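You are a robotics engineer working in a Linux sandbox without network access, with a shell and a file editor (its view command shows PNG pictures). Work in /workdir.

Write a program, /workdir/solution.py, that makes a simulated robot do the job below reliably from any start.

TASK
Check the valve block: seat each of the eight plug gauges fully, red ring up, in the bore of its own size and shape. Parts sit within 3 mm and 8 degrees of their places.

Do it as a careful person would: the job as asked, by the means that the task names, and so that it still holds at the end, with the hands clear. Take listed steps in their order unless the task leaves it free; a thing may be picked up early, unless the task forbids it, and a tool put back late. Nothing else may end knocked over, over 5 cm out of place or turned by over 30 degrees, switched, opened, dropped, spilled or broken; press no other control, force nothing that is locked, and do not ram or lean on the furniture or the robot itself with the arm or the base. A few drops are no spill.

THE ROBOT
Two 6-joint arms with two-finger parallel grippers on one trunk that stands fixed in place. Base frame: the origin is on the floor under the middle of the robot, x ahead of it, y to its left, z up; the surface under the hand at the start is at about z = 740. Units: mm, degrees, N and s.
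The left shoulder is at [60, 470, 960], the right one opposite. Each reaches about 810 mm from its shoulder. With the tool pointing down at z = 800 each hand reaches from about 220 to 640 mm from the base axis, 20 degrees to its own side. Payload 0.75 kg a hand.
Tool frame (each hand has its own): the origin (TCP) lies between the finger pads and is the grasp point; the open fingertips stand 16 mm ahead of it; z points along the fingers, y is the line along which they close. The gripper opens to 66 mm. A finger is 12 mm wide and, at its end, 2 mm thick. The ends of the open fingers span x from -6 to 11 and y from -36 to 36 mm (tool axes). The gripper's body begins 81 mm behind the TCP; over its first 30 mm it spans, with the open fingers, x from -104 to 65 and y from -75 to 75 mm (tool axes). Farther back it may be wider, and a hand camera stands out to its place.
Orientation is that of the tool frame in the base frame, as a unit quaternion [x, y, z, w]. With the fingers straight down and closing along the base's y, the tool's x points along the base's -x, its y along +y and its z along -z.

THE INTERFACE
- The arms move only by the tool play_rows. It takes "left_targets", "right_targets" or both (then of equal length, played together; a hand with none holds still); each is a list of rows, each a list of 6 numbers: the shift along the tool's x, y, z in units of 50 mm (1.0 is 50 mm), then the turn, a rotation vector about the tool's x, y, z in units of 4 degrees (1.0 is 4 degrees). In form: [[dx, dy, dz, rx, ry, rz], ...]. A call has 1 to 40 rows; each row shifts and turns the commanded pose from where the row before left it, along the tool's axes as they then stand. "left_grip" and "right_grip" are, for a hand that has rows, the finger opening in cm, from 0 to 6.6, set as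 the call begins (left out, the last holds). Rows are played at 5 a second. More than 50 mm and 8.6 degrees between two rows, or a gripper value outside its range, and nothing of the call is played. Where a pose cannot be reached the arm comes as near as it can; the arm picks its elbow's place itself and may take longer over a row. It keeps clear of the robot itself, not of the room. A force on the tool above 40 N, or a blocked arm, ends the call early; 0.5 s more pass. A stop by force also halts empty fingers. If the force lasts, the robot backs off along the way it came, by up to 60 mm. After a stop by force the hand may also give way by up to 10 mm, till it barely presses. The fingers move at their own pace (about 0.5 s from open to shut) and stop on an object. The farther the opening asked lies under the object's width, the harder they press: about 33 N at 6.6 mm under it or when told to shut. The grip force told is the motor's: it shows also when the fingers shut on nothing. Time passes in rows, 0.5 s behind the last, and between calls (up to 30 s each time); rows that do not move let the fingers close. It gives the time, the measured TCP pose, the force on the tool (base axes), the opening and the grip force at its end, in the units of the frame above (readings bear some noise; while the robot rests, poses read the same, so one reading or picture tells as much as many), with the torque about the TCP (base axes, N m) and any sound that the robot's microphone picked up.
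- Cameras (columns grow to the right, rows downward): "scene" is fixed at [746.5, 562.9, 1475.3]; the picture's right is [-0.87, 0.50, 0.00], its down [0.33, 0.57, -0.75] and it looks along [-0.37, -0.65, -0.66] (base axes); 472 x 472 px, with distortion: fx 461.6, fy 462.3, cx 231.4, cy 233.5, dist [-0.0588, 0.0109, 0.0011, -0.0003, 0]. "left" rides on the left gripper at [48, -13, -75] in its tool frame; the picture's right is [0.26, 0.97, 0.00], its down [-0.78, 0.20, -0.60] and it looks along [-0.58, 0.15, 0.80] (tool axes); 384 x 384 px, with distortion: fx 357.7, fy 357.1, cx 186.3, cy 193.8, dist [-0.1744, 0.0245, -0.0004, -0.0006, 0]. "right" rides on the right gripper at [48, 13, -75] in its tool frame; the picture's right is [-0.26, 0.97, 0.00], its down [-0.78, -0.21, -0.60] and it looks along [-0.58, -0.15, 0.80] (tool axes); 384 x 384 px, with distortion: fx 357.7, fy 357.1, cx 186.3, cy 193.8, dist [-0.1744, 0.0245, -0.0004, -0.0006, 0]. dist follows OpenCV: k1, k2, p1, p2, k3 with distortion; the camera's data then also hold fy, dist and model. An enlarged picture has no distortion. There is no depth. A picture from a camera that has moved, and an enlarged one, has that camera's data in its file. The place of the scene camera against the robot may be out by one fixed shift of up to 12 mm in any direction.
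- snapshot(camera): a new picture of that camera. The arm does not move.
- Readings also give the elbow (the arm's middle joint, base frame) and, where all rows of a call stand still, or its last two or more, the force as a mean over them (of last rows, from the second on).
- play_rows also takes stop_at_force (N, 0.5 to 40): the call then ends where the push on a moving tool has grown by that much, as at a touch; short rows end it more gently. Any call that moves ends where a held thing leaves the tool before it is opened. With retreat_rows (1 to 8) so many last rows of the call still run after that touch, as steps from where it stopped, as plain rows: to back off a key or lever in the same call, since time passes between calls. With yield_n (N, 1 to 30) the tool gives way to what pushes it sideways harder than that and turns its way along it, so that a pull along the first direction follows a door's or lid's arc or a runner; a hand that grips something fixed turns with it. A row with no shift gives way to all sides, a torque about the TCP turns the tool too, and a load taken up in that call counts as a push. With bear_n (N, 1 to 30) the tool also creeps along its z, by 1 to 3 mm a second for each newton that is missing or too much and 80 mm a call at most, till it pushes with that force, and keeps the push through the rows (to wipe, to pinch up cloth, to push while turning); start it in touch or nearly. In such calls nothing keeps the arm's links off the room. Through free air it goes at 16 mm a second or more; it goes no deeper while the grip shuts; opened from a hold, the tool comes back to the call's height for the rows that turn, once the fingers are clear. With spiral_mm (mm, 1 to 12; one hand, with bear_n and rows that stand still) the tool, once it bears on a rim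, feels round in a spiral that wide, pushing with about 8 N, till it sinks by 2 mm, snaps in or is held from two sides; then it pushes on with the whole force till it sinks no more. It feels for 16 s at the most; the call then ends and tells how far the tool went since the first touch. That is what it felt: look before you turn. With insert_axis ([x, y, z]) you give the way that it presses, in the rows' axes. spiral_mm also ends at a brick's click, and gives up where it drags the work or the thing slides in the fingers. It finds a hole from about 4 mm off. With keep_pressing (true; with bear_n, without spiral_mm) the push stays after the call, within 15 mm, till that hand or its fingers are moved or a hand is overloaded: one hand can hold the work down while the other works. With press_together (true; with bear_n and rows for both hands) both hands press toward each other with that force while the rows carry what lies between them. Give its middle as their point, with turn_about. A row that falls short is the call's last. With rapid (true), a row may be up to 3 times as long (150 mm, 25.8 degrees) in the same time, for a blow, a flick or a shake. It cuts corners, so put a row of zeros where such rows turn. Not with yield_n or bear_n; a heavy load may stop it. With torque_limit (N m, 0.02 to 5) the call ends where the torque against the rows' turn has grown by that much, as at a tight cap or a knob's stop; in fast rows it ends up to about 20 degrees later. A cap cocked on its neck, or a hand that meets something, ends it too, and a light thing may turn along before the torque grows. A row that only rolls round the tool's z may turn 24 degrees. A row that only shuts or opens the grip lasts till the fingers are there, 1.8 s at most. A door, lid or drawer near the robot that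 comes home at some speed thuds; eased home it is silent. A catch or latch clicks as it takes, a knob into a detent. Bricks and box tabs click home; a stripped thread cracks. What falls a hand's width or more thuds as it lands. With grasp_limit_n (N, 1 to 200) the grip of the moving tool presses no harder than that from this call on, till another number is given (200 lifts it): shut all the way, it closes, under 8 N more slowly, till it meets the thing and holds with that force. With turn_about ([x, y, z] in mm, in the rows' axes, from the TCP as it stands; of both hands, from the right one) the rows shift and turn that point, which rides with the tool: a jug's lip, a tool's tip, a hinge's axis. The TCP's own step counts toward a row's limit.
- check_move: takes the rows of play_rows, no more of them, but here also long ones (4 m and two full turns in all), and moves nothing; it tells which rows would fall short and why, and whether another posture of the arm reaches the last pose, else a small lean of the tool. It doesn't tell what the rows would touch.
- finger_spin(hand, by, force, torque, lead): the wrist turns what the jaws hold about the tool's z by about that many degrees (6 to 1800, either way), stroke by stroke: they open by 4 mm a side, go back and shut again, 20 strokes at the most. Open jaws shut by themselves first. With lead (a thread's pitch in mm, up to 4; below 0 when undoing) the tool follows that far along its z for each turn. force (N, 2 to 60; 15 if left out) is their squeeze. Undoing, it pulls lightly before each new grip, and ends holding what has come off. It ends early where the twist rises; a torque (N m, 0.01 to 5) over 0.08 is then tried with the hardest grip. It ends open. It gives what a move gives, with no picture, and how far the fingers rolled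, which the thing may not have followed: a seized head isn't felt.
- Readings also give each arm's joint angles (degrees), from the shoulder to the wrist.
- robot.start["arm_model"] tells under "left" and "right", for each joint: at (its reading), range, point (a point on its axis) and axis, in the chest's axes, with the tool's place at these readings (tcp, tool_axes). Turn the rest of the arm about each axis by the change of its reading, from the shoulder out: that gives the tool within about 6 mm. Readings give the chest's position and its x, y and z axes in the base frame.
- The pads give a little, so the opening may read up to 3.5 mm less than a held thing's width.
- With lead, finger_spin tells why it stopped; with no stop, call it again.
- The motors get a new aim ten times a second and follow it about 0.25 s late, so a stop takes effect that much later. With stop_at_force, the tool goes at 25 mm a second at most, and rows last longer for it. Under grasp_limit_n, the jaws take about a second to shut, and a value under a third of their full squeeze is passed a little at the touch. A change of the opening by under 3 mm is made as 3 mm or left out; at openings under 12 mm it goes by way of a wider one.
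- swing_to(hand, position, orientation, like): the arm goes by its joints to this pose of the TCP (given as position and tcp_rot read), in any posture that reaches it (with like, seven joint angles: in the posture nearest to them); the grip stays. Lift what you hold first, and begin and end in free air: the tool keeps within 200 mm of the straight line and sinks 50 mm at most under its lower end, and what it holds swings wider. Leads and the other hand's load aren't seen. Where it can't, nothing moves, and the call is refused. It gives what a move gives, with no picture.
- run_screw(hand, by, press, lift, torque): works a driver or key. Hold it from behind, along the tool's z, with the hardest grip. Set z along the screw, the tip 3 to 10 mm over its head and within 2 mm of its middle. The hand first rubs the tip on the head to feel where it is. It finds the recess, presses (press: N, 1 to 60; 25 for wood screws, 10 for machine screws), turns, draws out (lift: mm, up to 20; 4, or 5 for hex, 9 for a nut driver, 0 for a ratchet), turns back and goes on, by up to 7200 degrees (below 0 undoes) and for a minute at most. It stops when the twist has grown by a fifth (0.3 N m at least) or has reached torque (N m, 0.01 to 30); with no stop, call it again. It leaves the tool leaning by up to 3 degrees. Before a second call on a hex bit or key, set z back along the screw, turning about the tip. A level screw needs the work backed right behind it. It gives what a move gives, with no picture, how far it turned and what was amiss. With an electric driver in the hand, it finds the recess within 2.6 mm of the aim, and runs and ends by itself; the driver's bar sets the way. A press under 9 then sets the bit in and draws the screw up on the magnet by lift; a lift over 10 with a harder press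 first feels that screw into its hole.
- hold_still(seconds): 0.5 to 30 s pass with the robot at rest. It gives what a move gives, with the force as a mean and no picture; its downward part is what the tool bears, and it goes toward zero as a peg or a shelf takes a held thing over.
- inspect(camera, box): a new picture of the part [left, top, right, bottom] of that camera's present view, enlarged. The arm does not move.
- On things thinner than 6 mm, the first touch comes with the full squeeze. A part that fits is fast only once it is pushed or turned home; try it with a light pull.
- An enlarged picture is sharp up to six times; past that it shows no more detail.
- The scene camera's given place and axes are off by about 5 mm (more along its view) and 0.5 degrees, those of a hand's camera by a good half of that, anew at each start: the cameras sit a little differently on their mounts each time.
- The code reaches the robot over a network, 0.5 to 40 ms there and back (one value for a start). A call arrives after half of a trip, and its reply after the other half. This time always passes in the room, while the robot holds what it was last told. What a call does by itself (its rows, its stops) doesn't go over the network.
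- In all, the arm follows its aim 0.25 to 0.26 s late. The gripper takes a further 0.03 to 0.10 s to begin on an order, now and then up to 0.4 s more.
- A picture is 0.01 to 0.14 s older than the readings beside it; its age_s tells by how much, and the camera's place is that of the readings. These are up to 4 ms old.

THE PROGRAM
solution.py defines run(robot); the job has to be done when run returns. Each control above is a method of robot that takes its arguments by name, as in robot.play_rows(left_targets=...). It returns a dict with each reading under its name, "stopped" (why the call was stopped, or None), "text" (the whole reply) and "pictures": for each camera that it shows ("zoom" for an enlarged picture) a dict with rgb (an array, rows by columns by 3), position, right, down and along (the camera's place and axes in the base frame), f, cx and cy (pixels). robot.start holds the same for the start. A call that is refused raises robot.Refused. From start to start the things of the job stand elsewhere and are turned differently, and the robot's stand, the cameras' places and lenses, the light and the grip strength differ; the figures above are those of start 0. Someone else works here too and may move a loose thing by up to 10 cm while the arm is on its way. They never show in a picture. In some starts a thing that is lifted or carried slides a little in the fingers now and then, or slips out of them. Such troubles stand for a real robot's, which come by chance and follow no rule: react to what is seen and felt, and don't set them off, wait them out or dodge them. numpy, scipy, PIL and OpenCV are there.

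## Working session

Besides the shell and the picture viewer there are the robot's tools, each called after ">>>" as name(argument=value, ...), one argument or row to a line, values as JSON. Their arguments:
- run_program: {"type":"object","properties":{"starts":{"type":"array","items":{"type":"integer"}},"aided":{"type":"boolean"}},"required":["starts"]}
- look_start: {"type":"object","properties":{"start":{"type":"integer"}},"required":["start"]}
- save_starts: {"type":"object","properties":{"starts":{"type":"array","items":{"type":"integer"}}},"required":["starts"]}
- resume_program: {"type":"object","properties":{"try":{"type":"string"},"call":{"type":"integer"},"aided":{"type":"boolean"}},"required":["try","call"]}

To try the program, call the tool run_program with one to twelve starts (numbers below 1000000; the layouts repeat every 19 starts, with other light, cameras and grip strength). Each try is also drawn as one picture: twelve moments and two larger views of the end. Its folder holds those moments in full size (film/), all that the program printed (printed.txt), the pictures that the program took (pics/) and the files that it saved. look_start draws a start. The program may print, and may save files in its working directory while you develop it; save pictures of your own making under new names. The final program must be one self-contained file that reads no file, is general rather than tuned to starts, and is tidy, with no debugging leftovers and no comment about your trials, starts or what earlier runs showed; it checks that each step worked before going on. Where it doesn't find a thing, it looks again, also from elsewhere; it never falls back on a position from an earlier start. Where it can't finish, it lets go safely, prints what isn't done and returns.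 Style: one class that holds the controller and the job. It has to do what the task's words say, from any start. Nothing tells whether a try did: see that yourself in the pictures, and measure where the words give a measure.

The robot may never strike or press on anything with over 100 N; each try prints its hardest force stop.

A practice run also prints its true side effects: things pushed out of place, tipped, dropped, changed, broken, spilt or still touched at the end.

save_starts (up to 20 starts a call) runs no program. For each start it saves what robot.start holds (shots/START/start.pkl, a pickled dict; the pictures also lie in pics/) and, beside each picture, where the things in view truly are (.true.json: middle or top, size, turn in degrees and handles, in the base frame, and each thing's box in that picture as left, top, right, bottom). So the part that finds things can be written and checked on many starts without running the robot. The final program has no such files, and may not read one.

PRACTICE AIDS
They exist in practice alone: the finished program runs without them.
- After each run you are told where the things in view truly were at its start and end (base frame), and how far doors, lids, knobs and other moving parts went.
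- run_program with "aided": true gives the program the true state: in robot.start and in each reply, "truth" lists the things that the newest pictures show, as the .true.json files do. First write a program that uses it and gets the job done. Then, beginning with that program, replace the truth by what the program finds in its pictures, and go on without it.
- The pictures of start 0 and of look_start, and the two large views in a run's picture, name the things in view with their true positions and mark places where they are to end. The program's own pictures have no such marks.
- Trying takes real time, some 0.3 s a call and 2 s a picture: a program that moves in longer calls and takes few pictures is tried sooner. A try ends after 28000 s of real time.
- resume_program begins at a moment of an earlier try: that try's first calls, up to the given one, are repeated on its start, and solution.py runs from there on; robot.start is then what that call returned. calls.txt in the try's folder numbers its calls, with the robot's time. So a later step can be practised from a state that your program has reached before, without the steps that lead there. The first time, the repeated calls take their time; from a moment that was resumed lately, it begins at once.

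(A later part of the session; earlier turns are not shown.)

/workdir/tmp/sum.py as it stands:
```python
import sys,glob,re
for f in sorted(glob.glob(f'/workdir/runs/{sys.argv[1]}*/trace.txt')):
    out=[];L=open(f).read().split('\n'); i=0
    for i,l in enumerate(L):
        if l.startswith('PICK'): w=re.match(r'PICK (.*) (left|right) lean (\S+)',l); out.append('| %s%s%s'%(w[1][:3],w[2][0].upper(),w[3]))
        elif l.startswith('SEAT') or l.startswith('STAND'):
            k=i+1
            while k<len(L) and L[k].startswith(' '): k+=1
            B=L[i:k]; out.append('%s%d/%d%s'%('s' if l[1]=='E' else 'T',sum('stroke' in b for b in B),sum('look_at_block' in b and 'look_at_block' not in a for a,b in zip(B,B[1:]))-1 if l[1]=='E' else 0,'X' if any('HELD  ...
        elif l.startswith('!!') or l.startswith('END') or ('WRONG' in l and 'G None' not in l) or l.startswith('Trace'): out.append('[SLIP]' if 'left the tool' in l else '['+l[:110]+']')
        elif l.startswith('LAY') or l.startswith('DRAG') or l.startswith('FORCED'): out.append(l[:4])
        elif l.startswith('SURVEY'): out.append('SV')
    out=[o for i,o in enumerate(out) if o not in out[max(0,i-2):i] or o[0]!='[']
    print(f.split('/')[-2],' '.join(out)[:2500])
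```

View /workdir/tmp/z.png

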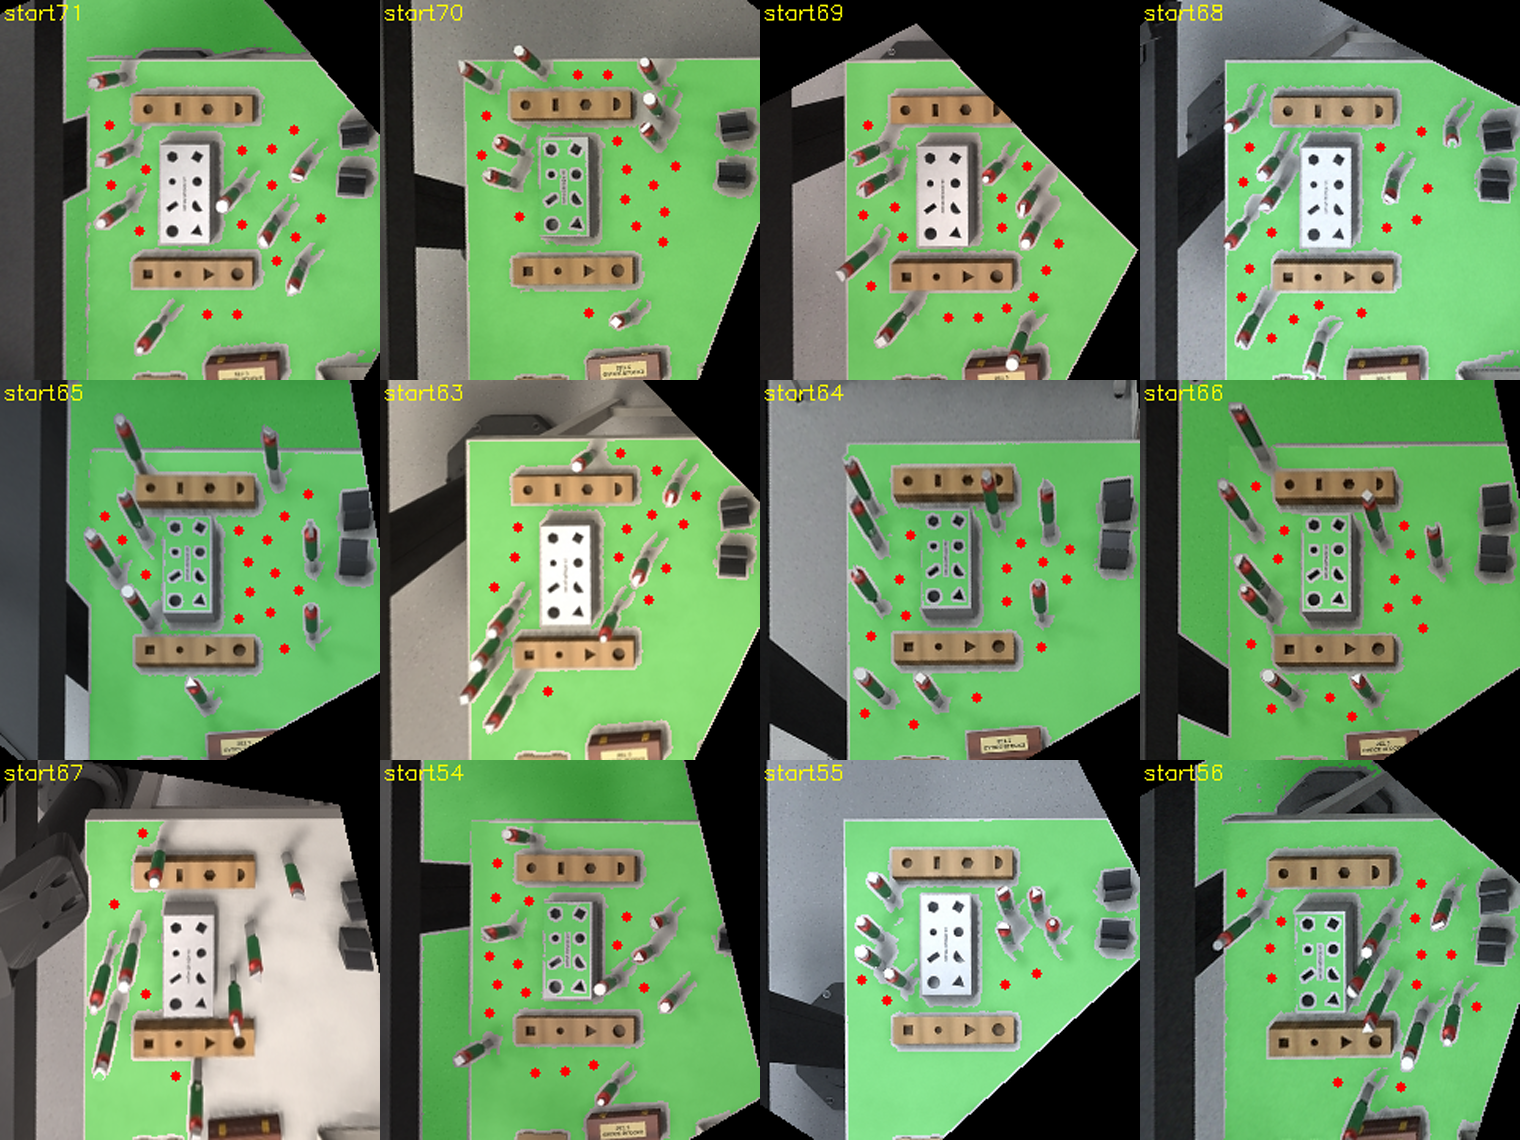

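```bash
cd /workdir; wc -l src/*; cat tmp/mk.sh; cat tmp/tail.py; cat tmp/sm.sh
```

```text
   64 src/a_geom.py
  154 src/b_model.py
  275 src/c_vision.py
   81 src/d_arm.py
  111 src/d_plan.py
  221 src/e_ctl.py
  278 src/f_survey.py
  123 src/g_plan.py
  253 src/h_job.py
 1560 total
#!/bin/bash
cd /workdir/src; cat a_geom.py b_model.py c_vision.py d_arm.py d_plan.py e_ctl.py f_survey.py g_plan.py h_job.py > ../solution.py
if [ "$1" != final ]; then cat ../tmp/tail.py >> ../solution.py; fi
if [ -n "$2" ]; then cat ../tmp/$2 >> ../solution.py; fi
cd ..; python3 -c "import ast;ast.parse(open('solution.py').read())"; wc -l solution.py


# ===== DEV =====
import pickle, sys, time, traceback
np.set_printoptions(precision=1,suppress=True,linewidth=220)
LOG=[]; STR=[]; J=[None]; OFF={'square':45,'triangle':-30,'hexagon':30,'half round':90}; NP=[0,0]; OUT=[]
def between(a, b): return np.degrees(np.arccos(np.clip(unit(a) @ unit(b), -1, 1)))
def say(*a): OUT.append(' '.join(str(x) for x in a))
_fit=fit
def fit(views,shape,pose,others,spread,reaches):
    r=_fit(views,shape,pose,others,spread,reaches); who=sys._getframe(1).f_code.co_name
    name='block' if shape is BLOCK else next((str(k) for k in GAUGE if GAUGE[k] is shape),'fingers')
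    if reaches[-1]<1.3 and name!='fingers':
        e=visible_edges(*solid_edges(shape,r.pose),r.pose,others+[(b,r.pose) for b in shape],1.25)
        res=np.full(len(e.points),np.nan)
        if len(e.points):
            for v in sorted(views,key=lambda v:v.f):
                o,w=find_edges(v,e,.5); res[w]=o[w]
        for v in views:
            if not hasattr(v,'jpg'): v.jpg=dict(jpg=cv2.imencode('.jpg',v.rgb.astype(np.uint8),[1,93])[1].tobytes(),f=v.f,cx=v.centre[0],cy=v.centre[1])
        LOG.append((who,name,[v.jpg for v in views],pose,r.pose,e.points.astype(np.float32),res.astype(np.float32),r.share,r.coloured,[(a.name,a.gap,a.eye,a.grip if a.held else None,a.q,a.errors) for a in J[0].arms]))
    if reaches[-1]<1.3: say('    #%d'%(len(LOG)-1),who,name,'n%d s%.2f c%.2f'%(r.count,r.share,r.coloured),log(inv(pose)@r.pose))
    return r
class Spy:
    def __init__(s,robot): s.r=robot; s.start=robot.start; s.Refused=robot.Refused; s.truth={}; s.see(robot.start)
    def see(s,reply):
        for t in reply.get('truth',[]) or []:
            if 'plug' in t['name'] or 'valve' in t['name']: s.truth[t['name'].replace(' plug gauge','')]=t
        return reply
    def inspect(s,**k): NP[0]+=1; return s.see(s.r.inspect(**k))
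    def __getattr__(s,n):
        def f(**k): NP[1]+=1; return getattr(s.r,n)(**k)
        return f
def wrapm(name,before=None,after=None):
    m=getattr(GaugeJob,name)
    def w(s,*a,**k):
        if before: before(s,*a,**k)
        try: r=m(s,*a,**k)
        except RuntimeError as e:
            if not hasattr(e,'told'): e.told=1; say('!!',name,e)
            raise
        if after: after(s,r,*a,**k)
        return r
    setattr(GaugeJob,name,w)
def gl(s):
    T=s.robot.truth; d=np.array(T['valve block']['centre'][:2])-s.block.pose[:2,3] if T and s.block else 0
    for g in s.gauges:
        if g.seated or g.pose is None: continue
        c=apply(g.pose,[0,0,41]); x=''
        if T:
            k,t=min(((k,t) for k,t in T.items() if k in BORES),key=lambda kt:np.linalg.norm(np.array(kt[1]['centre'])-c-[*d,0]))
            x='truth %s %s yaw %.0f tilt %s'%('ok' if k==g.kind else 'WRONG '+k,c+[*d,0]-t['centre'],wrap(heading(g.pose[:3,0])-t['yaw']-OFF.get(k,0),BORES[k][0] or 1e-9),t['tilt'])
        v=np.sort(g.votes); say('  G',g.kind,c,'tilt %.0f'%between(g.pose[:3,2],UP),'margin %.2f'%(v[-1]-v[-2]),x)
TARGET=[None]
def pl(s,r,arm,path,gap=None,free=True,trust=None):
    if trust is None and not free: trust=0
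    x=''
    if arm.held and TARGET[0]:
        t=log(inv(TARGET[0]())@s.tool(arm)@arm.grip)
        if t[2]<30 and np.hypot(*t[:2])<20: x='tip %s'%t
    e=log(inv(true_pose(arm,path[-1],arm.errors))@s.tool(arm)); big=np.linalg.norm(e[:3])>5 or np.linalg.norm(e[3:])>2
    if x or big or gap==0: say('    play',NP[0]+NP[1],len(path),{None:'free',0:'push',.85:'stroke'}[trust],x,'OFF %s q %s'%(e,arm.q) if big else '','gap %s'%arm.gap if gap==0 else '')
    if x or trust==.85: STR.append((NP[0]+NP[1],arm.name,trust,np.array(path),arm.q,arm.aim,arm.errors,t if x else None,s.reading[arm.name+'_force']))
def tt(s): return 't=%.0f c=%d'%(s.reading['t'],NP[0]+NP[1])
wrapm('play',after=pl)
wrapm('push',after=lambda s,r,arm,d:pl(s,r,arm,[arm.q],trust=0))
wrapm('stroke',after=lambda s,r,arm,pose:pl(s,r,arm,[joints_for(arm,pose,arm.q[3])],trust=.85))
wrapm('survey',lambda s:say('SURVEY',tt(s)),lambda s,r:(say('  block',s.block.pose[:3,3],'%.1f'%heading(s.block.pose[:3,0]),'spots',len(s.spots),'clutter',s.clutter),gl(s)))
wrapm('pick',lambda s,arm,g,hand,gap:(TARGET.__setitem__(0,None),say('PICK',g.kind,arm.name,'lean',"%.0f"%leaning(hand),'az %.0f'%wrap(heading((g.pose@hand)[:3,1])-90-heading(g.pose[:3,3]-arm.shoulder)),g.pose[:3,3],tt(s))))
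wrapm('seat',lambda s,arm,turn:(TARGET.__setitem__(0,lambda k=arm.held.kind:s.block.pose@bore_pose(k)@turn),say('SEAT',arm.held.kind,tt(s))),lambda s,r,arm,turn:say('  ->','HELD STILL' if arm.held else 'released'))
wrapm('stand',lambda s,arm,pose:(TARGET.__setitem__(0,lambda:pose),say('STAND',arm.held.kind,pose[:3,3],tt(s))))
wrapm('put_down',lambda s,arm:say('LAY',arm.held.kind,tt(s)))
wrapm('drag',lambda s,arm,g,hand,gap:say('DRAG',gap,apply(g.pose,41*UP),arm.name,'%.0f'%leaning(hand),tt(s)))
for n in('look_at_block','look_at_gauge','check_scene','deliver','measure_grip'): wrapm(n)
def run(robot):
    j=J[0]=GaugeJob(Spy(robot)); t0=time.process_time()
    try: j.run()
    except Exception: say(traceback.format_exc()); print(traceback.format_exc()[-700:])
    finally:
        say('END',tt(j),'pictures',NP[0],'cpu %.0f'%(time.process_time()-t0)); print(OUT[-1]); open('trace.txt','w').write('\n'.join(OUT)+'\n'); pickle.dump(LOG,open('log.pkl','wb')); pickle.dump(STR,open('str.pkl','wb'))
_play=GaugeJob.play; _swing=GaugeJob.swing
def play(s,arm,path,gap=None,free=True):
    q0,a0=arm.q,arm.aim; SW.clear()
    try: _play(s,arm,path,gap,free)
    except RuntimeError as e:
        if 'should' in str(e): say('   ASTRAY from',q0,'aim',a0-q0,'goal',path[-1],'rows',[x-path[-1] for x in SW],'end',arm.q-path[-1],'trim',arm.trim,'roll',s.reading[arm.name+'_joint angles'][2],s.reading[arm.name+'_force'])
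        raise
SW=[]
def swing(s,arm,*aims): SW.append(arm.q); _swing(s,arm,*aims)
GaugeJob.play=play; GaugeJob.swing=swing
python3 /workdir/tmp/sum.py $1 | sed 's/\[!! \(pick\|play\) the gauge has left the fingers\]//g; s/!! play the \(left\|right\) arm doesn.t get where it should/ASTRAY/g; s/\[  G None[^]]*\]//g'; grep -H "   ASTRAY" /workdir/runs/$1*/trace.txt | cut -c15-330 | head -${2:-6}
```

```bash
cd /workdir; cat src/a_geom.py src/b_model.py src/c_vision.py
```

```text
import numpy as np
import cv2
from types import SimpleNamespace as Record
from scipy.optimize import linear_sum_assignment
from scipy.spatial.transform import Rotation

# Poses are 4 x 4 matrices; lengths are in mm and angles in degrees.
UP = np.array([0.0, 0.0, 1.0])


def frame(R=np.eye(3), p=(0, 0, 0)):
    T = np.eye(4)
    T[:3, :3], T[:3, 3] = R, p
    return T


def inv(T):
    return frame(T[:3, :3].T, -T[:3, :3].T @ T[:3, 3])


def apply(T, points):
    return np.asarray(points, float) @ T[:3, :3].T + T[:3, 3]


def exp(v):
    """The pose of a shift and a rotation vector."""
    return frame(cv2.Rodrigues(np.radians(np.array(v[3:], float)))[0], v[:3])


def log(T):
    return np.r_[T[:3, 3], Rotation.from_matrix(T[:3, :3]).as_rotvec(degrees=True)]


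def shift(x, y, z):
    return frame(p=(x, y, z))


def rz(angle):
    c, s = np.cos(np.radians(angle)), np.sin(np.radians(angle))
    return np.array([[c, -s, 0], [s, c, 0], [0, 0, 1]])


def ry(angle):
    c, s = np.cos(np.radians(angle)), np.sin(np.radians(angle))
    return np.array([[c, 0, s], [0, 1, 0], [-s, 0, c]])


def wrap(angle, period=360):
    return (angle + period / 2) % period - period / 2


def unit(v):
    return v / (np.linalg.norm(v, axis=-1, keepdims=True) + 1e-12)


def heading(v):
    return np.degrees(np.arctan2(v[1], v[0]))


def pointing(azimuth, lean):
    """Tool axes with the fingers down, leaning towards the azimuth; the camera is behind."""
    return rz(azimuth) @ ry(180 - lean)


# ---------------------------------------------------------------- shapes

STEEL, RED, GREEN, DARK = 0, 1, -1, 2
# Each gauge: the turn after which its section repeats (0: round), and its bore in the block's top.
BORES = {
    "triangle": (120, (23, 69, 40)), "half round": (360, (23, 23, 145)),
    "medium round": (0, (23, -23, 0)), "square": (90, (23, -69, -15)),
    "large round": (0, (-23, 69, 0)), "flat": (180, (-23, 23, -35)),
    "small round": (0, (-23, -23, 0)), "hexagon": (60, (-23, -69, 20)),
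}
RADIUS, LENGTH, BORE_DEPTH = 11.35, 82.0, 18.0
TABLE, BLOCK_TOP = 740.0, 766.0
WORK_MIDDLE, WORK_REACH = (480, 0), (370, 560)


def polygon(corners, inradius):
    turn = np.arange(corners) * 2 * np.pi / corners
    return np.c_[np.cos(turn), np.sin(turn)] * inradius / np.cos(np.pi / corners)


def rectangle(x0, x1, y0, y1):
    return np.array([[x1, y1], [x0, y1], [x0, y0], [x1, y0]], float)


def section(kind, grow=0.0):
    """The outline of a gauge's end, grown all round."""
    if kind == "flat":
        return rectangle(-10.5 - grow, 10.5 + grow, -4 - grow, 4 + grow)
    if kind == "half round":
        turn = np.linspace(-1, 1, 17) * (np.pi / 2 + np.arcsin(grow / (11 + grow)))
        return np.c_[np.cos(turn), np.sin(turn)] * (11 + grow) - [3, 0]
    corners, inradius = {"triangle": (3, 17 / 3), "square": (4, 7.5), "hexagon": (6, 8.5), "small round": (32, 5.5),
                         "medium round": (32, 8), "large round": (32, 10.5)}[kind]
    return polygon(corners, inradius + grow)


def box(x, y, low, high):
    return np.array([[a, b, c] for a in (-x, x) for b in (-y, y) for c in (low, high)], float)


def level(outline, z):
    return np.c_[outline, np.full(len(outline), z)]


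def along_edges(a, b, step):
    """Points spread along the edges from a to b, their directions and the edge of each."""
    count = np.maximum(1, np.round(np.linalg.norm(b - a, axis=1) / step)).astype(int)
    edge = np.repeat(np.arange(len(a)), count)
    part = np.concatenate([(np.arange(n) + 0.5) / n for n in count])
    return a[edge] + (b - a)[edge] * part[:, None], unit(b - a)[edge], edge


def solid(paint, *levels):
    """A convex body lofted through rising outlines, with its face planes and its edge points."""
    rings = np.array([level(*ring) for ring in levels])
    ahead = np.roll(rings, -1, 1)
    sides = unit(np.cross((ahead - rings)[:-1], rings[1:] - rings[:-1]))
    cap = np.tile(UP, (1, rings.shape[1], 1))
    bands = np.concatenate([-cap, sides, cap])
    a, b, face, other = (np.concatenate(pair).reshape(-1, 3) for pair in (
        (rings, rings[:-1]), (ahead, rings[1:]), (bands[:-1], sides), (bands[1:], np.roll(sides, 1, 1))))
    points, directions, edge = along_edges(a, b, 1.8)
    normals = np.vstack([sides.reshape(-1, 3), -UP, UP])
    offsets = (normals * np.vstack([rings[:-1].reshape(-1, 3), rings[0, 0], rings[-1, 0]])).sum(1)
    middle = rings.mean((0, 1))
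    return Record(paint=paint, normals=normals, offsets=offsets, points=points, directions=directions,
                  faces=np.stack([face[edge], other[edge]]), middle=middle,
                  radius=np.linalg.norm(rings - middle, axis=2).max())


def thinned(body, keep):
    """The body with only some of its edge points."""
    return Record(**{**vars(body), "points": body.points[keep], "directions": body.directions[keep], "faces": body.faces[:, keep]})


def gauge_solids(kind):
    """A gauge about its axis, from the tip of its long end up; with no kind, its ends only hide what is behind them."""
    neck, handle, name = polygon(32, 3.8), polygon(32, RADIUS), kind or "medium round"
    ends = [solid(STEEL, (section(name), 74), (section(name), LENGTH - 0.5), (section(name, -0.5), LENGTH)),
            solid(STEEL, (section(name, -0.8), 0), (section(name), 0.8), (section(name), 26))]
    return [solid(GREEN, (neck, 26), (handle, 30), (handle, 66)), solid(RED, (handle, 66), (handle, 71), (neck, 74)),
            *(end if kind else thinned(end, []) for end in ends)]


GAUGE = {kind: gauge_solids(kind) for kind in [None, *BORES]}


def twist(kind, angle):
    """How far a fit may turn a gauge about its axis: by this angle, or not at all where the turn doesn't show."""
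    return angle if kind and BORES[kind][0] else 0.01


def first_hit(bodies, rays):
    """Depth and paint of what each ray from the camera meets first among (solid, pose) pairs."""
    depth, paint = np.full(len(rays), np.inf), np.full(len(rays), STEEL)
    way = unit(rays)
    for body, pose in bodies:
        near = np.flatnonzero(np.linalg.norm(np.cross(way, apply(pose, body.middle)), axis=1) < body.radius)
        normals = body.normals @ pose[:3, :3].T
        slope = rays[near] @ normals.T
        reach = (body.offsets + normals @ pose[:3, 3]) / np.where(slope == 0, 1e-9, slope)
        enter, leave = np.where(slope < 0, reach, 0).max(1), np.where(slope < 0, np.inf, reach).min(1)
        hit = (enter < leave) & (enter < depth[near])
        depth[near[hit]], paint[near[hit]] = enter[hit], body.paint
    return depth, paint


def solid_edges(solids, pose):
    """Points and directions on the outlines and creases that face the camera."""
    eye, points, directions = inv(pose)[:3, 3], [], []
    for body in solids:
        front = ((eye - body.points) * body.faces).sum(2) > 0
        sharp = (body.faces[0] * body.faces[1]).sum(1) < 0.9
        keep = (front[0] != front[1]) | (front[0] & sharp)
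        points.append(body.points[keep])
        directions.append(body.directions[keep])
    return np.vstack(points), np.vstack(directions)


TIP_X = 3.5


def finger_solids(gap, length=70, paint=DARK):
    """The two wedge-shaped fingers in the tool's frame, from their tips back."""
    def cut(side, back):
        inner, outer = gap / 2 + 0.087 * back, gap / 2 + 1.9 + min(0.45 * back, 15 + 0.15 * back)
        return rectangle(TIP_X - 5 - 0.33 * back, TIP_X + 5 + 0.2 * back, *sorted([side * inner, side * outer])), 16 - back
    return [solid(paint, *[cut(side, back) for back in sorted({length, min(length, 50), 0}, reverse=True)]) for side in (1, -1)]


def block_solids():
    """The block about the middle of its top, and the chamfered mouths of its bores; they hide nothing."""
    block = solid(STEEL, (rectangle(-46, 46, -92, 92), -26), (rectangle(-46, 46, -92, 92), -0.8),
                  (rectangle(-45.2, 45.2, -91.2, 91.2), 0))
    parts = [thinned(block, np.s_[::3])]
    for kind, (_, (x, y, turn)) in BORES.items():
        wall, mouth = (section(kind, grow) @ rz(turn)[:2, :2].T + [x, y] for grow in (0.25, 1.25))
        bore = solid(STEEL, (wall, -5), (wall, -1), (mouth, 0))
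        bore.faces[bore.faces[..., 2] < 0.99] *= -1
        parts.append(thinned(bore, bore.points[:, 2] > -1.1))
    for part in parts:
        part.radius = 0
    return parts


def bore_pose(kind):
    """The mouth of a bore in the block's frame."""
    x, y, turn = BORES[kind][1]
    return frame(rz(turn), [x, y, 0])


BLOCK = block_solids()


# ---------------------------------------------------------------- pictures

def prepare(picture):
    """An undistorted picture as brightness and tint (red above zero, green below), with its lens."""
    rgb = picture["rgb"].astype(np.float32)
    tint = rgb[..., 0] - 2 * rgb[..., 1] + rgb[..., 2]
    return Record(rgb=rgb, f=picture["f"], centre=np.array([picture["cx"], picture["cy"]]),
                  grey=cv2.GaussianBlur(rgb.mean(2), (0, 0), 0.8), tint=cv2.GaussianBlur(tint, (0, 0), 1.0))


def project(view, points):
    return points[..., :2] / np.maximum(points[..., 2:], 1) * view.f + view.centre


def sample(image, pixels):
    grid = pixels.reshape(len(pixels), -1, 2).astype(np.float32)
    values = cv2.remap(image, grid, None, cv2.INTER_LINEAR, borderMode=cv2.BORDER_CONSTANT, borderValue=(np.nan,) * 3)
    return values.reshape(pixels.shape[:-1] + image.shape[2:])


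def visible_edges(points, directions, pose, bodies, margin):
    """The edge points that no body hides, their normals in the picture and the change of tint across them."""
    seen = apply(pose, points)
    keep = (seen[:, 2] > 15) & (first_hit(bodies, seen / seen[:, 2:])[0] > seen[:, 2] - 0.3)
    points, seen, way = points[keep], seen[keep], directions[keep] @ pose[:3, :3].T
    rays = seen / seen[:, 2:]
    stretch = way[:, :2] - rays[:, :2] * way[:, 2:]
    tangent = unit(stretch)
    normal = np.c_[-tangent[:, 1], tangent[:, 0], np.zeros(len(rays))]
    across = np.array([-0.25, 0.25, -margin, margin])[:, None, None] * normal / seen[:, 2:]
    depth, paint = (a.reshape(4, -1) for a in first_hit(bodies, (rays + across).reshape(-1, 3)))
    keep = ~((paint == DARK) & (depth < seen[:, 2] - 1)).any(0)
    tint = np.where(paint == DARK, 0, paint)
    keep &= (tint[0] != tint[1]) | (tint[0] == 0)
    return Record(points=points[keep], seen=seen[keep], normal=normal[keep, :2], change=np.sign(tint[1] - tint[0])[keep],
                  tangent=tangent[keep], length=np.minimum(np.linalg.norm(stretch[keep], axis=1) / 0.4, 1))


def find_edges(view, edges, reach):
    """For each edge point, the offset in mm of the likeliest step in the picture; nan where there is none."""
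    scale = view.f / edges.seen[:, 2]
    pitch = np.maximum(0.5, reach * scale / 16)
    steps = np.arange(-18, 19)
    pixels = project(view, edges.seen)[:, None] + edges.normal[:, None] * (steps * pitch[:, None])[..., None]
    spread = edges.tangent[:, None] * (0.4 * scale)[:, None, None]
    grey, tint = (sum(sample(image, pixels + k * spread) for k in (-1, 0, 1)) / 3 for image in (view.grey, view.tint))
    inside = ~np.isnan(grey).any(1)
    coloured = (edges.change != 0)[:, None]
    profile = np.nan_to_num(np.where(coloured, tint * edges.change[:, None] / 3, grey))
    slope = profile[:, 3:] - profile[:, :-3]
    slope = np.where(coloured, slope, np.abs(slope))
    offset = (steps[1:-2] + 0.5) * (pitch / scale)[:, None]
    peak = (slope[:, 1:-1] >= slope[:, 2:]) & (slope[:, 1:-1] > slope[:, :-2]) & (slope[:, 1:-1] > 2.5)
    merit = peak * np.sqrt(np.abs(slope[:, 1:-1])) * np.exp(-(offset[:, 1:-1] / reach) ** 2)
    row, best = np.arange(len(scale)), merit.argmax(1) + 1
    a, b, c = (slope[row, best + k] for k in (-1, 0, 1))
    found = offset[row, best] + 0.5 * (a - c) / np.minimum(a - 2 * b + c, -1e-6) * pitch / scale
    return np.where(inside & (merit.max(1) > 0) & (np.abs(found) < 1.5 * reach), found, np.nan), inside


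def fit(views, shape, pose, others, spread, reaches):
    """Refine the pose of a shape before the camera until its edges lie on those in the views.

    The shape is a list of solids, or edge points with their directions; others are the bodies
    that may hide it, and spread is how far the given pose may be off (shifts, then turns).
    """
    start, prior = pose, np.diag(1 / np.square(np.array(spread, float)))
    for reach in reaches:
        if isinstance(shape, list):
            edges = visible_edges(*solid_edges(shape, pose), pose, others + [(body, pose) for body in shape], 1 + reach / 2)
        else:
            edges = visible_edges(*shape, pose, others, 1.5 + reach / 2)
        if len(edges.points) < 10:
            return Record(pose=pose, information=np.zeros((6, 6)), count=0, share=0.0, coloured=0.0)
        found, inside = np.full(len(edges.points), np.nan), np.zeros(len(edges.points), bool)
        for view in sorted(views, key=lambda view: view.f):
            offsets, within = find_edges(view, edges, reach)
            found[within], inside = offsets[within], inside | within
        gradient = np.c_[edges.normal, -(edges.normal * edges.seen[:, :2]).sum(1) / edges.seen[:, 2]] @ pose[:3, :3]
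        jacobian = np.c_[gradient, np.radians(np.cross(edges.points, gradient))]
        usable, offsets = ~np.isnan(found), np.nan_to_num(found)
        trust = usable * np.where(edges.change != 0, 1.0, 0.5) / 0.3 ** 2
        drift, step = -log(inv(pose) @ start), np.zeros(6)
        for _ in range(5):
            weight = trust / (1 + ((offsets - jacobian @ step) / (0.35 * reach)) ** 2)
            information = jacobian.T @ (jacobian * weight[:, None])
            step = np.linalg.solve(information + prior, jacobian.T @ (weight * offsets) - prior @ drift)
        pose = pose @ exp(step)
    match = usable * np.exp(-((offsets - jacobian @ step) / 0.3) ** 2) * edges.length
    share, coloured = (match[part].sum() / max(1, edges.length[part].sum()) for part in (inside, inside & (edges.change != 0)))
    return Record(pose=pose, information=information, count=inside.sum(), share=share, coloured=coloured)


def likely_ends(view, pose, others):
    """For each kind, the turn about the axis at which its short end best explains what shows of the red top."""
    red = GAUGE[None][1]
    grid = np.mgrid[-11:11.1:0.6, -11:11.1:0.6].reshape(2, -1).T
    radius = np.linalg.norm(grid, axis=1)
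    points = np.c_[grid, np.interp(radius, [3.8, RADIUS], [74, 71])][radius < RADIUS - 0.5]
    seen = apply(pose, points)
    rgb = sample(view.rgb, project(view, seen))
    keep = (first_hit(others + [(red, pose)], seen / seen[:, 2:])[0] > seen[:, 2] - 0.5) & ~np.isnan(rgb[:, 0])
    points, rgb = points[keep], rgb[keep]
    redness = np.clip((rgb[:, 0] - rgb[:, 1:].max(1)) / (rgb[:, 0] + 10) * 8 - 2, -1, 1)
    rays = inv(pose)[:3, 3] - points
    rise = np.linspace(74, LENGTH, 7)[:, None] - points[:, 2]
    passes = points[:, :2] + rays[:, :2] * (rise / rays[:, 2])[..., None]
    radius, angle = np.linalg.norm(passes, axis=2), np.round(np.degrees(np.arctan2(passes[..., 1], passes[..., 0]))).astype(int)
    ways = np.array([rz(a)[:2, 0] for a in range(360)])
    result = {}
    for kind, (period, _) in BORES.items():
        end = GAUGE[kind][2]
        walls = np.abs(end.normals[:, 2]) < 0.1
        extent = 1 / (ways @ end.normals[walls, :2].T / end.offsets[walls]).max(1)
        turns = np.arange(0, max(period, 1), 3)
        hidden = (radius < extent[(angle - turns[:, None, None]) % 360]).any(1)
        score = (1 - 2 * hidden) @ redness / max(1, len(redness))
        result[kind] = (score.max(), turns[score.argmax()])
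    return result


def find_fingers(view, pose, gap):
    """The tool's pose before its own camera, from the dark outline of the fingers."""
    fingers = finger_solids(gap, 35, STEEL)
    points, directions = solid_edges(fingers, pose)
    keep = points[:, 2] > -17
    edges = visible_edges(points[keep], directions[keep], pose, [(body, pose) for body in fingers], 1)
    across = np.c_[edges.normal, np.zeros(len(edges.seen))]
    ahead, behind = (np.isfinite(first_hit([(body, pose) for body in fingers], edges.seen + s * across)[0]) for s in (0.5, -0.5))
    outline = ahead != behind
    outward = (across * np.where(behind, 1.3, -1.3)[:, None])[outline]
    shifts = np.mgrid[-12:13:1.5, -12:13:1.5, -15:16:3].reshape(3, -1).T
    seen, light = edges.seen[outline] + shifts[:, None], np.log(view.grey + 8)
    contrast = sample(light, project(view, seen + outward)) - sample(light, project(view, seen - outward))
    start = shift(*shifts[np.clip(np.nan_to_num(contrast), -0.4, 0.4).sum(1).argmax()]) @ pose
    rim = edges.points[outline]
    way = directions[[np.abs(points - point).sum(1).argmin() for point in rim]]
    return fit([view], (rim, way), start, [], [5, 5, 5, 0.2, 0.2, 0.2], (2.5, 1.5, 1, 0.7))


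def colours(view):
    """Per pixel: 1 where it is the red of a gauge, -1 where it is its green, else 0."""
    r, g, b = cv2.split(cv2.GaussianBlur(view.rgb, (0, 0), 1.0))
    return ((r > 1.55 * g + 4) & (r > 1.55 * b + 4)).astype(np.float32) - ((g > 1.2 * r + 3) & (g > 1.1 * b + 3))


def painted(view, bodies, step):
    """The colours that the bodies would show on a grid of pixels, and where a finger is in front."""
    columns, rows = np.meshgrid(*[np.arange(0, len(view.grey), step)] * 2)
    rays = np.c_[(np.c_[columns.ravel(), rows.ravel()] - view.centre) / view.f, np.ones(rows.size)]
    paint = first_hit(bodies, rays)[1].reshape(rows.shape)
    return np.where(paint == DARK, 0, paint).astype(np.float32), paint == DARK


def match_colours(view, pose, others, reach):
    """Shift a gauge across the view, by up to reach, to where its colours agree best with the picture."""
    depth = apply(pose, [0, 0, 55])[2]
    step = max(1, int(view.f / depth))
    model = painted(view, [(body, pose) for body in GAUGE[None]], step)[0]
    seen, known = colours(view)[::step, ::step], painted(view, others, step)
    free = ~known[1] & (known[0] == 0)
    if not model.any():
        return pose
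    span = int(reach * view.f / depth / step) + 1
    score = sum(cv2.matchTemplate(np.pad(np.where(free, (seen == paint) - 0.3, 0).astype(np.float32), span),
                                  (model == paint).astype(np.float32), cv2.TM_CCORR) for paint in (RED, GREEN))
    row, column = np.array(np.unravel_index(score.argmax(), score.shape)) - span
    return shift(column * step * depth / view.f, row * step * depth / view.f, 0) @ pose


def on_level(view, camera, pixels, height):
    """Where the rays through these pixels meet a level plane."""
    rays = np.c_[(pixels - view.centre) / view.f, np.ones(len(pixels))] @ camera[:3, :3].T
    return camera[:3, 3] + rays * ((height - camera[2, 3]) / np.minimum(rays[:, 2], -1e-3))[:, None]


def stray_colours(view, camera, known, margin):
    """The gauge colours in the working area that the known bodies, widened by a margin in mm, do not account for."""
    colour, size = colours(view), len(view.grey)
    rows, columns = np.nonzero(colour)
    places = on_level(view, camera, np.c_[columns, rows], BLOCK_TOP)
    outside = (np.abs(places[:, :2] - WORK_MIDDLE) > WORK_REACH).any(1)
    colour[rows[outside], columns[outside]] = 0
    width = int(margin * view.f / (camera[2, 3] - TABLE) * 0.75) * 2 + 1
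    covered = cv2.resize(np.abs(painted(view, known, 2)[0]), (size, size), interpolation=cv2.INTER_NEAREST)
    return colour * (cv2.dilate(covered, np.ones((width, width))) == 0)


def green_patches(view, camera, colour):
    """The places of the coloured patches that have some green and are big enough for a part of a gauge, the biggest first."""
    count, labels, _, middles = cv2.connectedComponentsWithStats(cv2.dilate((colour != 0).astype(np.uint8), np.ones((3, 3))))
    places = on_level(view, camera, middles[1:], BLOCK_TOP)
    pixel = (np.linalg.norm(places - camera[:3, 3], axis=1) / view.f) ** 2
    green, red = (np.bincount(labels[colour == paint], minlength=count)[1:] * pixel for paint in (GREEN, RED))
    return [places[index] for index in np.argsort(-green) if green[index] > 25 and green[index] + red[index] > 110]


def guess_gauge(view, camera, colour, tilts):
    """Among gauges on the table at these tilts, the pose that best covers the colours, and its score."""
    rows, columns = np.nonzero(colour == GREEN)
    seeds = np.c_[columns, rows][::len(rows) // 500 + 1]
    pattern = [(z, turn, RADIUS, GREEN / 25) for z in (34, 41, 48, 55, 62) for turn in (-60, -28, 0, 28, 60)]
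    pattern += [(68.5, turn, RADIUS, RED / 10) for turn in (-50, -25, 0, 25, 50)]
    pattern += [(z, turn, 15, 1 / 20) for z in (35, 48, 61) for turn in (-90, 90)] + [(20, 0, 0, 1 / 20), (74, 0, RADIUS, 1 / 20)]
    height, turn, radius, weight = np.array(pattern).T[..., None]
    wanted = np.arange(len(pattern)) < 30
    best = (0.0, None)
    for axes in (rz(azimuth) @ ry(tilt) for tilt in tilts for azimuth in range(0, 360 if tilt else 1, 12)) if len(seeds) else ():
        axis = axes[:, 2]
        middles = on_level(view, camera, seeds, TABLE + 48 * axis[2] + RADIUS * (1 - axis[2]))[:, None]
        side = unit(np.cross(axis, camera[:3, 3] - middles))
        outward = np.cos(np.radians(turn)) * np.cross(side, axis) + np.sin(np.radians(turn)) * side
        seen = np.nan_to_num(sample(colour, project(view, apply(inv(camera), middles + (height - 48) * axis + radius * outward))))
        score = (np.where(wanted, seen, np.minimum(seen, 0)) @ weight)[:, 0] + 0.08 * (axis[2] == 1)
        if score.max() > best[0]:
            best = (score.max(), frame(axes, middles[score.argmax(), 0] - 48 * axis))
    return best


def match_block(view, pose, reach, turns, heights, filled=()):
    """Slide and turn the block in its plane to where its open bores lie on dark holes and its filled ones under handles."""
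    rims = [(part, part.points[:, 2] == 0) for part, kind in zip(BLOCK[1:], BORES) if kind not in filled]
    points = np.vstack([np.empty((0, 3))] + [part.points[top] for part, top in rims])
    inward = np.vstack([np.empty((0, 2))] + [unit(part.faces[0][top, :2]) for part, top in rims])
    handles = np.vstack([np.empty((0, 2))] + [polygon(16, 7) + BORES[kind][1][:2] for kind in filled])
    half, pitch = int(reach / 1.5) + 64, 1.5
    grid = np.stack(np.meshgrid(*[np.arange(-half, half + 1) * pitch] * 2, [0.0]), -1)[:, :, 0]
    best = (-np.inf, pose)
    for height in heights:
        flat = sample(np.log(view.grey + 10), project(view, apply(pose, grid + height * UP)))
        slopes = np.nan_to_num([cv2.Sobel(cv2.GaussianBlur(flat, (0, 0), 0.9), cv2.CV_32F, *way) / 8 for way in ((1, 0), (0, 1))])
        slopes /= np.hypot(*slopes) + 0.02
        tinted = np.nan_to_num(sample(np.abs(colours(view)), project(view, apply(pose, grid + (height + 35) * UP))))
        for turn in turns:
            plane, score = rz(turn)[:2, :2].T, 0
            for image, places, weights in zip([*slopes, tinted], [points[:, :2]] * 2 + [handles], [*(-inward @ plane).T, 1.5]):
                template, spots = np.zeros((129, 129), np.float32), np.round(places @ plane / pitch).astype(int) + 64
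                np.add.at(template, (spots[:, 1], spots[:, 0]), weights)
                score = score + cv2.matchTemplate(image, template, cv2.TM_CCORR)
            if score.max() > best[0]:
                row, column = np.array(np.unravel_index(score.argmax(), score.shape)) - half + 64
                best = (score.max(), pose @ frame(rz(turn), [column * pitch, row * pitch, height]))
    return best[1]


def map_table(view, camera, middle):
    """A grid on the table round a point, and for each cell how far all round it the table shows plain."""
    grid = np.stack(np.meshgrid(*[np.arange(-360, 361, 3.0) + at for at in middle[:2]], [TABLE]), -1)[:, :, 0]
    light = np.nan_to_num(sample(np.log(cv2.GaussianBlur(view.rgb, (0, 0), 0.8) + 20), project(view, apply(inv(camera), grid))))
    smooth = (cv2.morphologyEx(light, cv2.MORPH_GRADIENT, np.ones((3, 3))).max(2) < 0.09) & (light[..., 0] > 0)
    labels = cv2.connectedComponents(smooth.astype(np.uint8), connectivity=4)[1]
    top = labels == np.bincount(labels[70:-70, 70:-70][smooth[70:-70, 70:-70]], minlength=1).argmax()
    return Record(grid=grid, space=cv2.distanceTransform(np.pad(top & smooth, 1).astype(np.uint8), cv2.DIST_L2, 5)[1:-1, 1:-1] * 3)


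def space_at(table, points):
    return np.nan_to_num(sample(table.space, (points[..., :2] - table.grid[0, 0, :2]) / 3))


def bare_spots(table, near, feet):
    """The roomiest places of the table towards a point, each with a cost for being tight.

    The floor can look like the table, so a place also costs more the farther it is from between the feet of things.
    """
    hull = cv2.convexHull(((feet - table.grid[0, 0])[:, :2] / 3).astype(np.int32))
    beyond = 3 * cv2.distanceTransform(cv2.fillConvexPoly(np.ones(table.space.shape, np.uint8), hull, 0), cv2.DIST_L2, 5)
    merit = np.minimum(table.space, 48) - np.linalg.norm(table.grid[..., :2] - near, axis=2) / 12 - beyond / 3
    merit[(table.space < 24) | (beyond > 45)] = -np.inf
    spots = []
    while np.isfinite(merit.max()) and len(spots) < 14:
        best = np.unravel_index(merit.argmax(), merit.shape)
        spots.append((table.grid[best], max(0, 40 - table.space[best]) / 8 + beyond[best] / 15))
        merit[np.linalg.norm(table.grid - table.grid[best], axis=2) < 55] = -np.inf
    return spots
```

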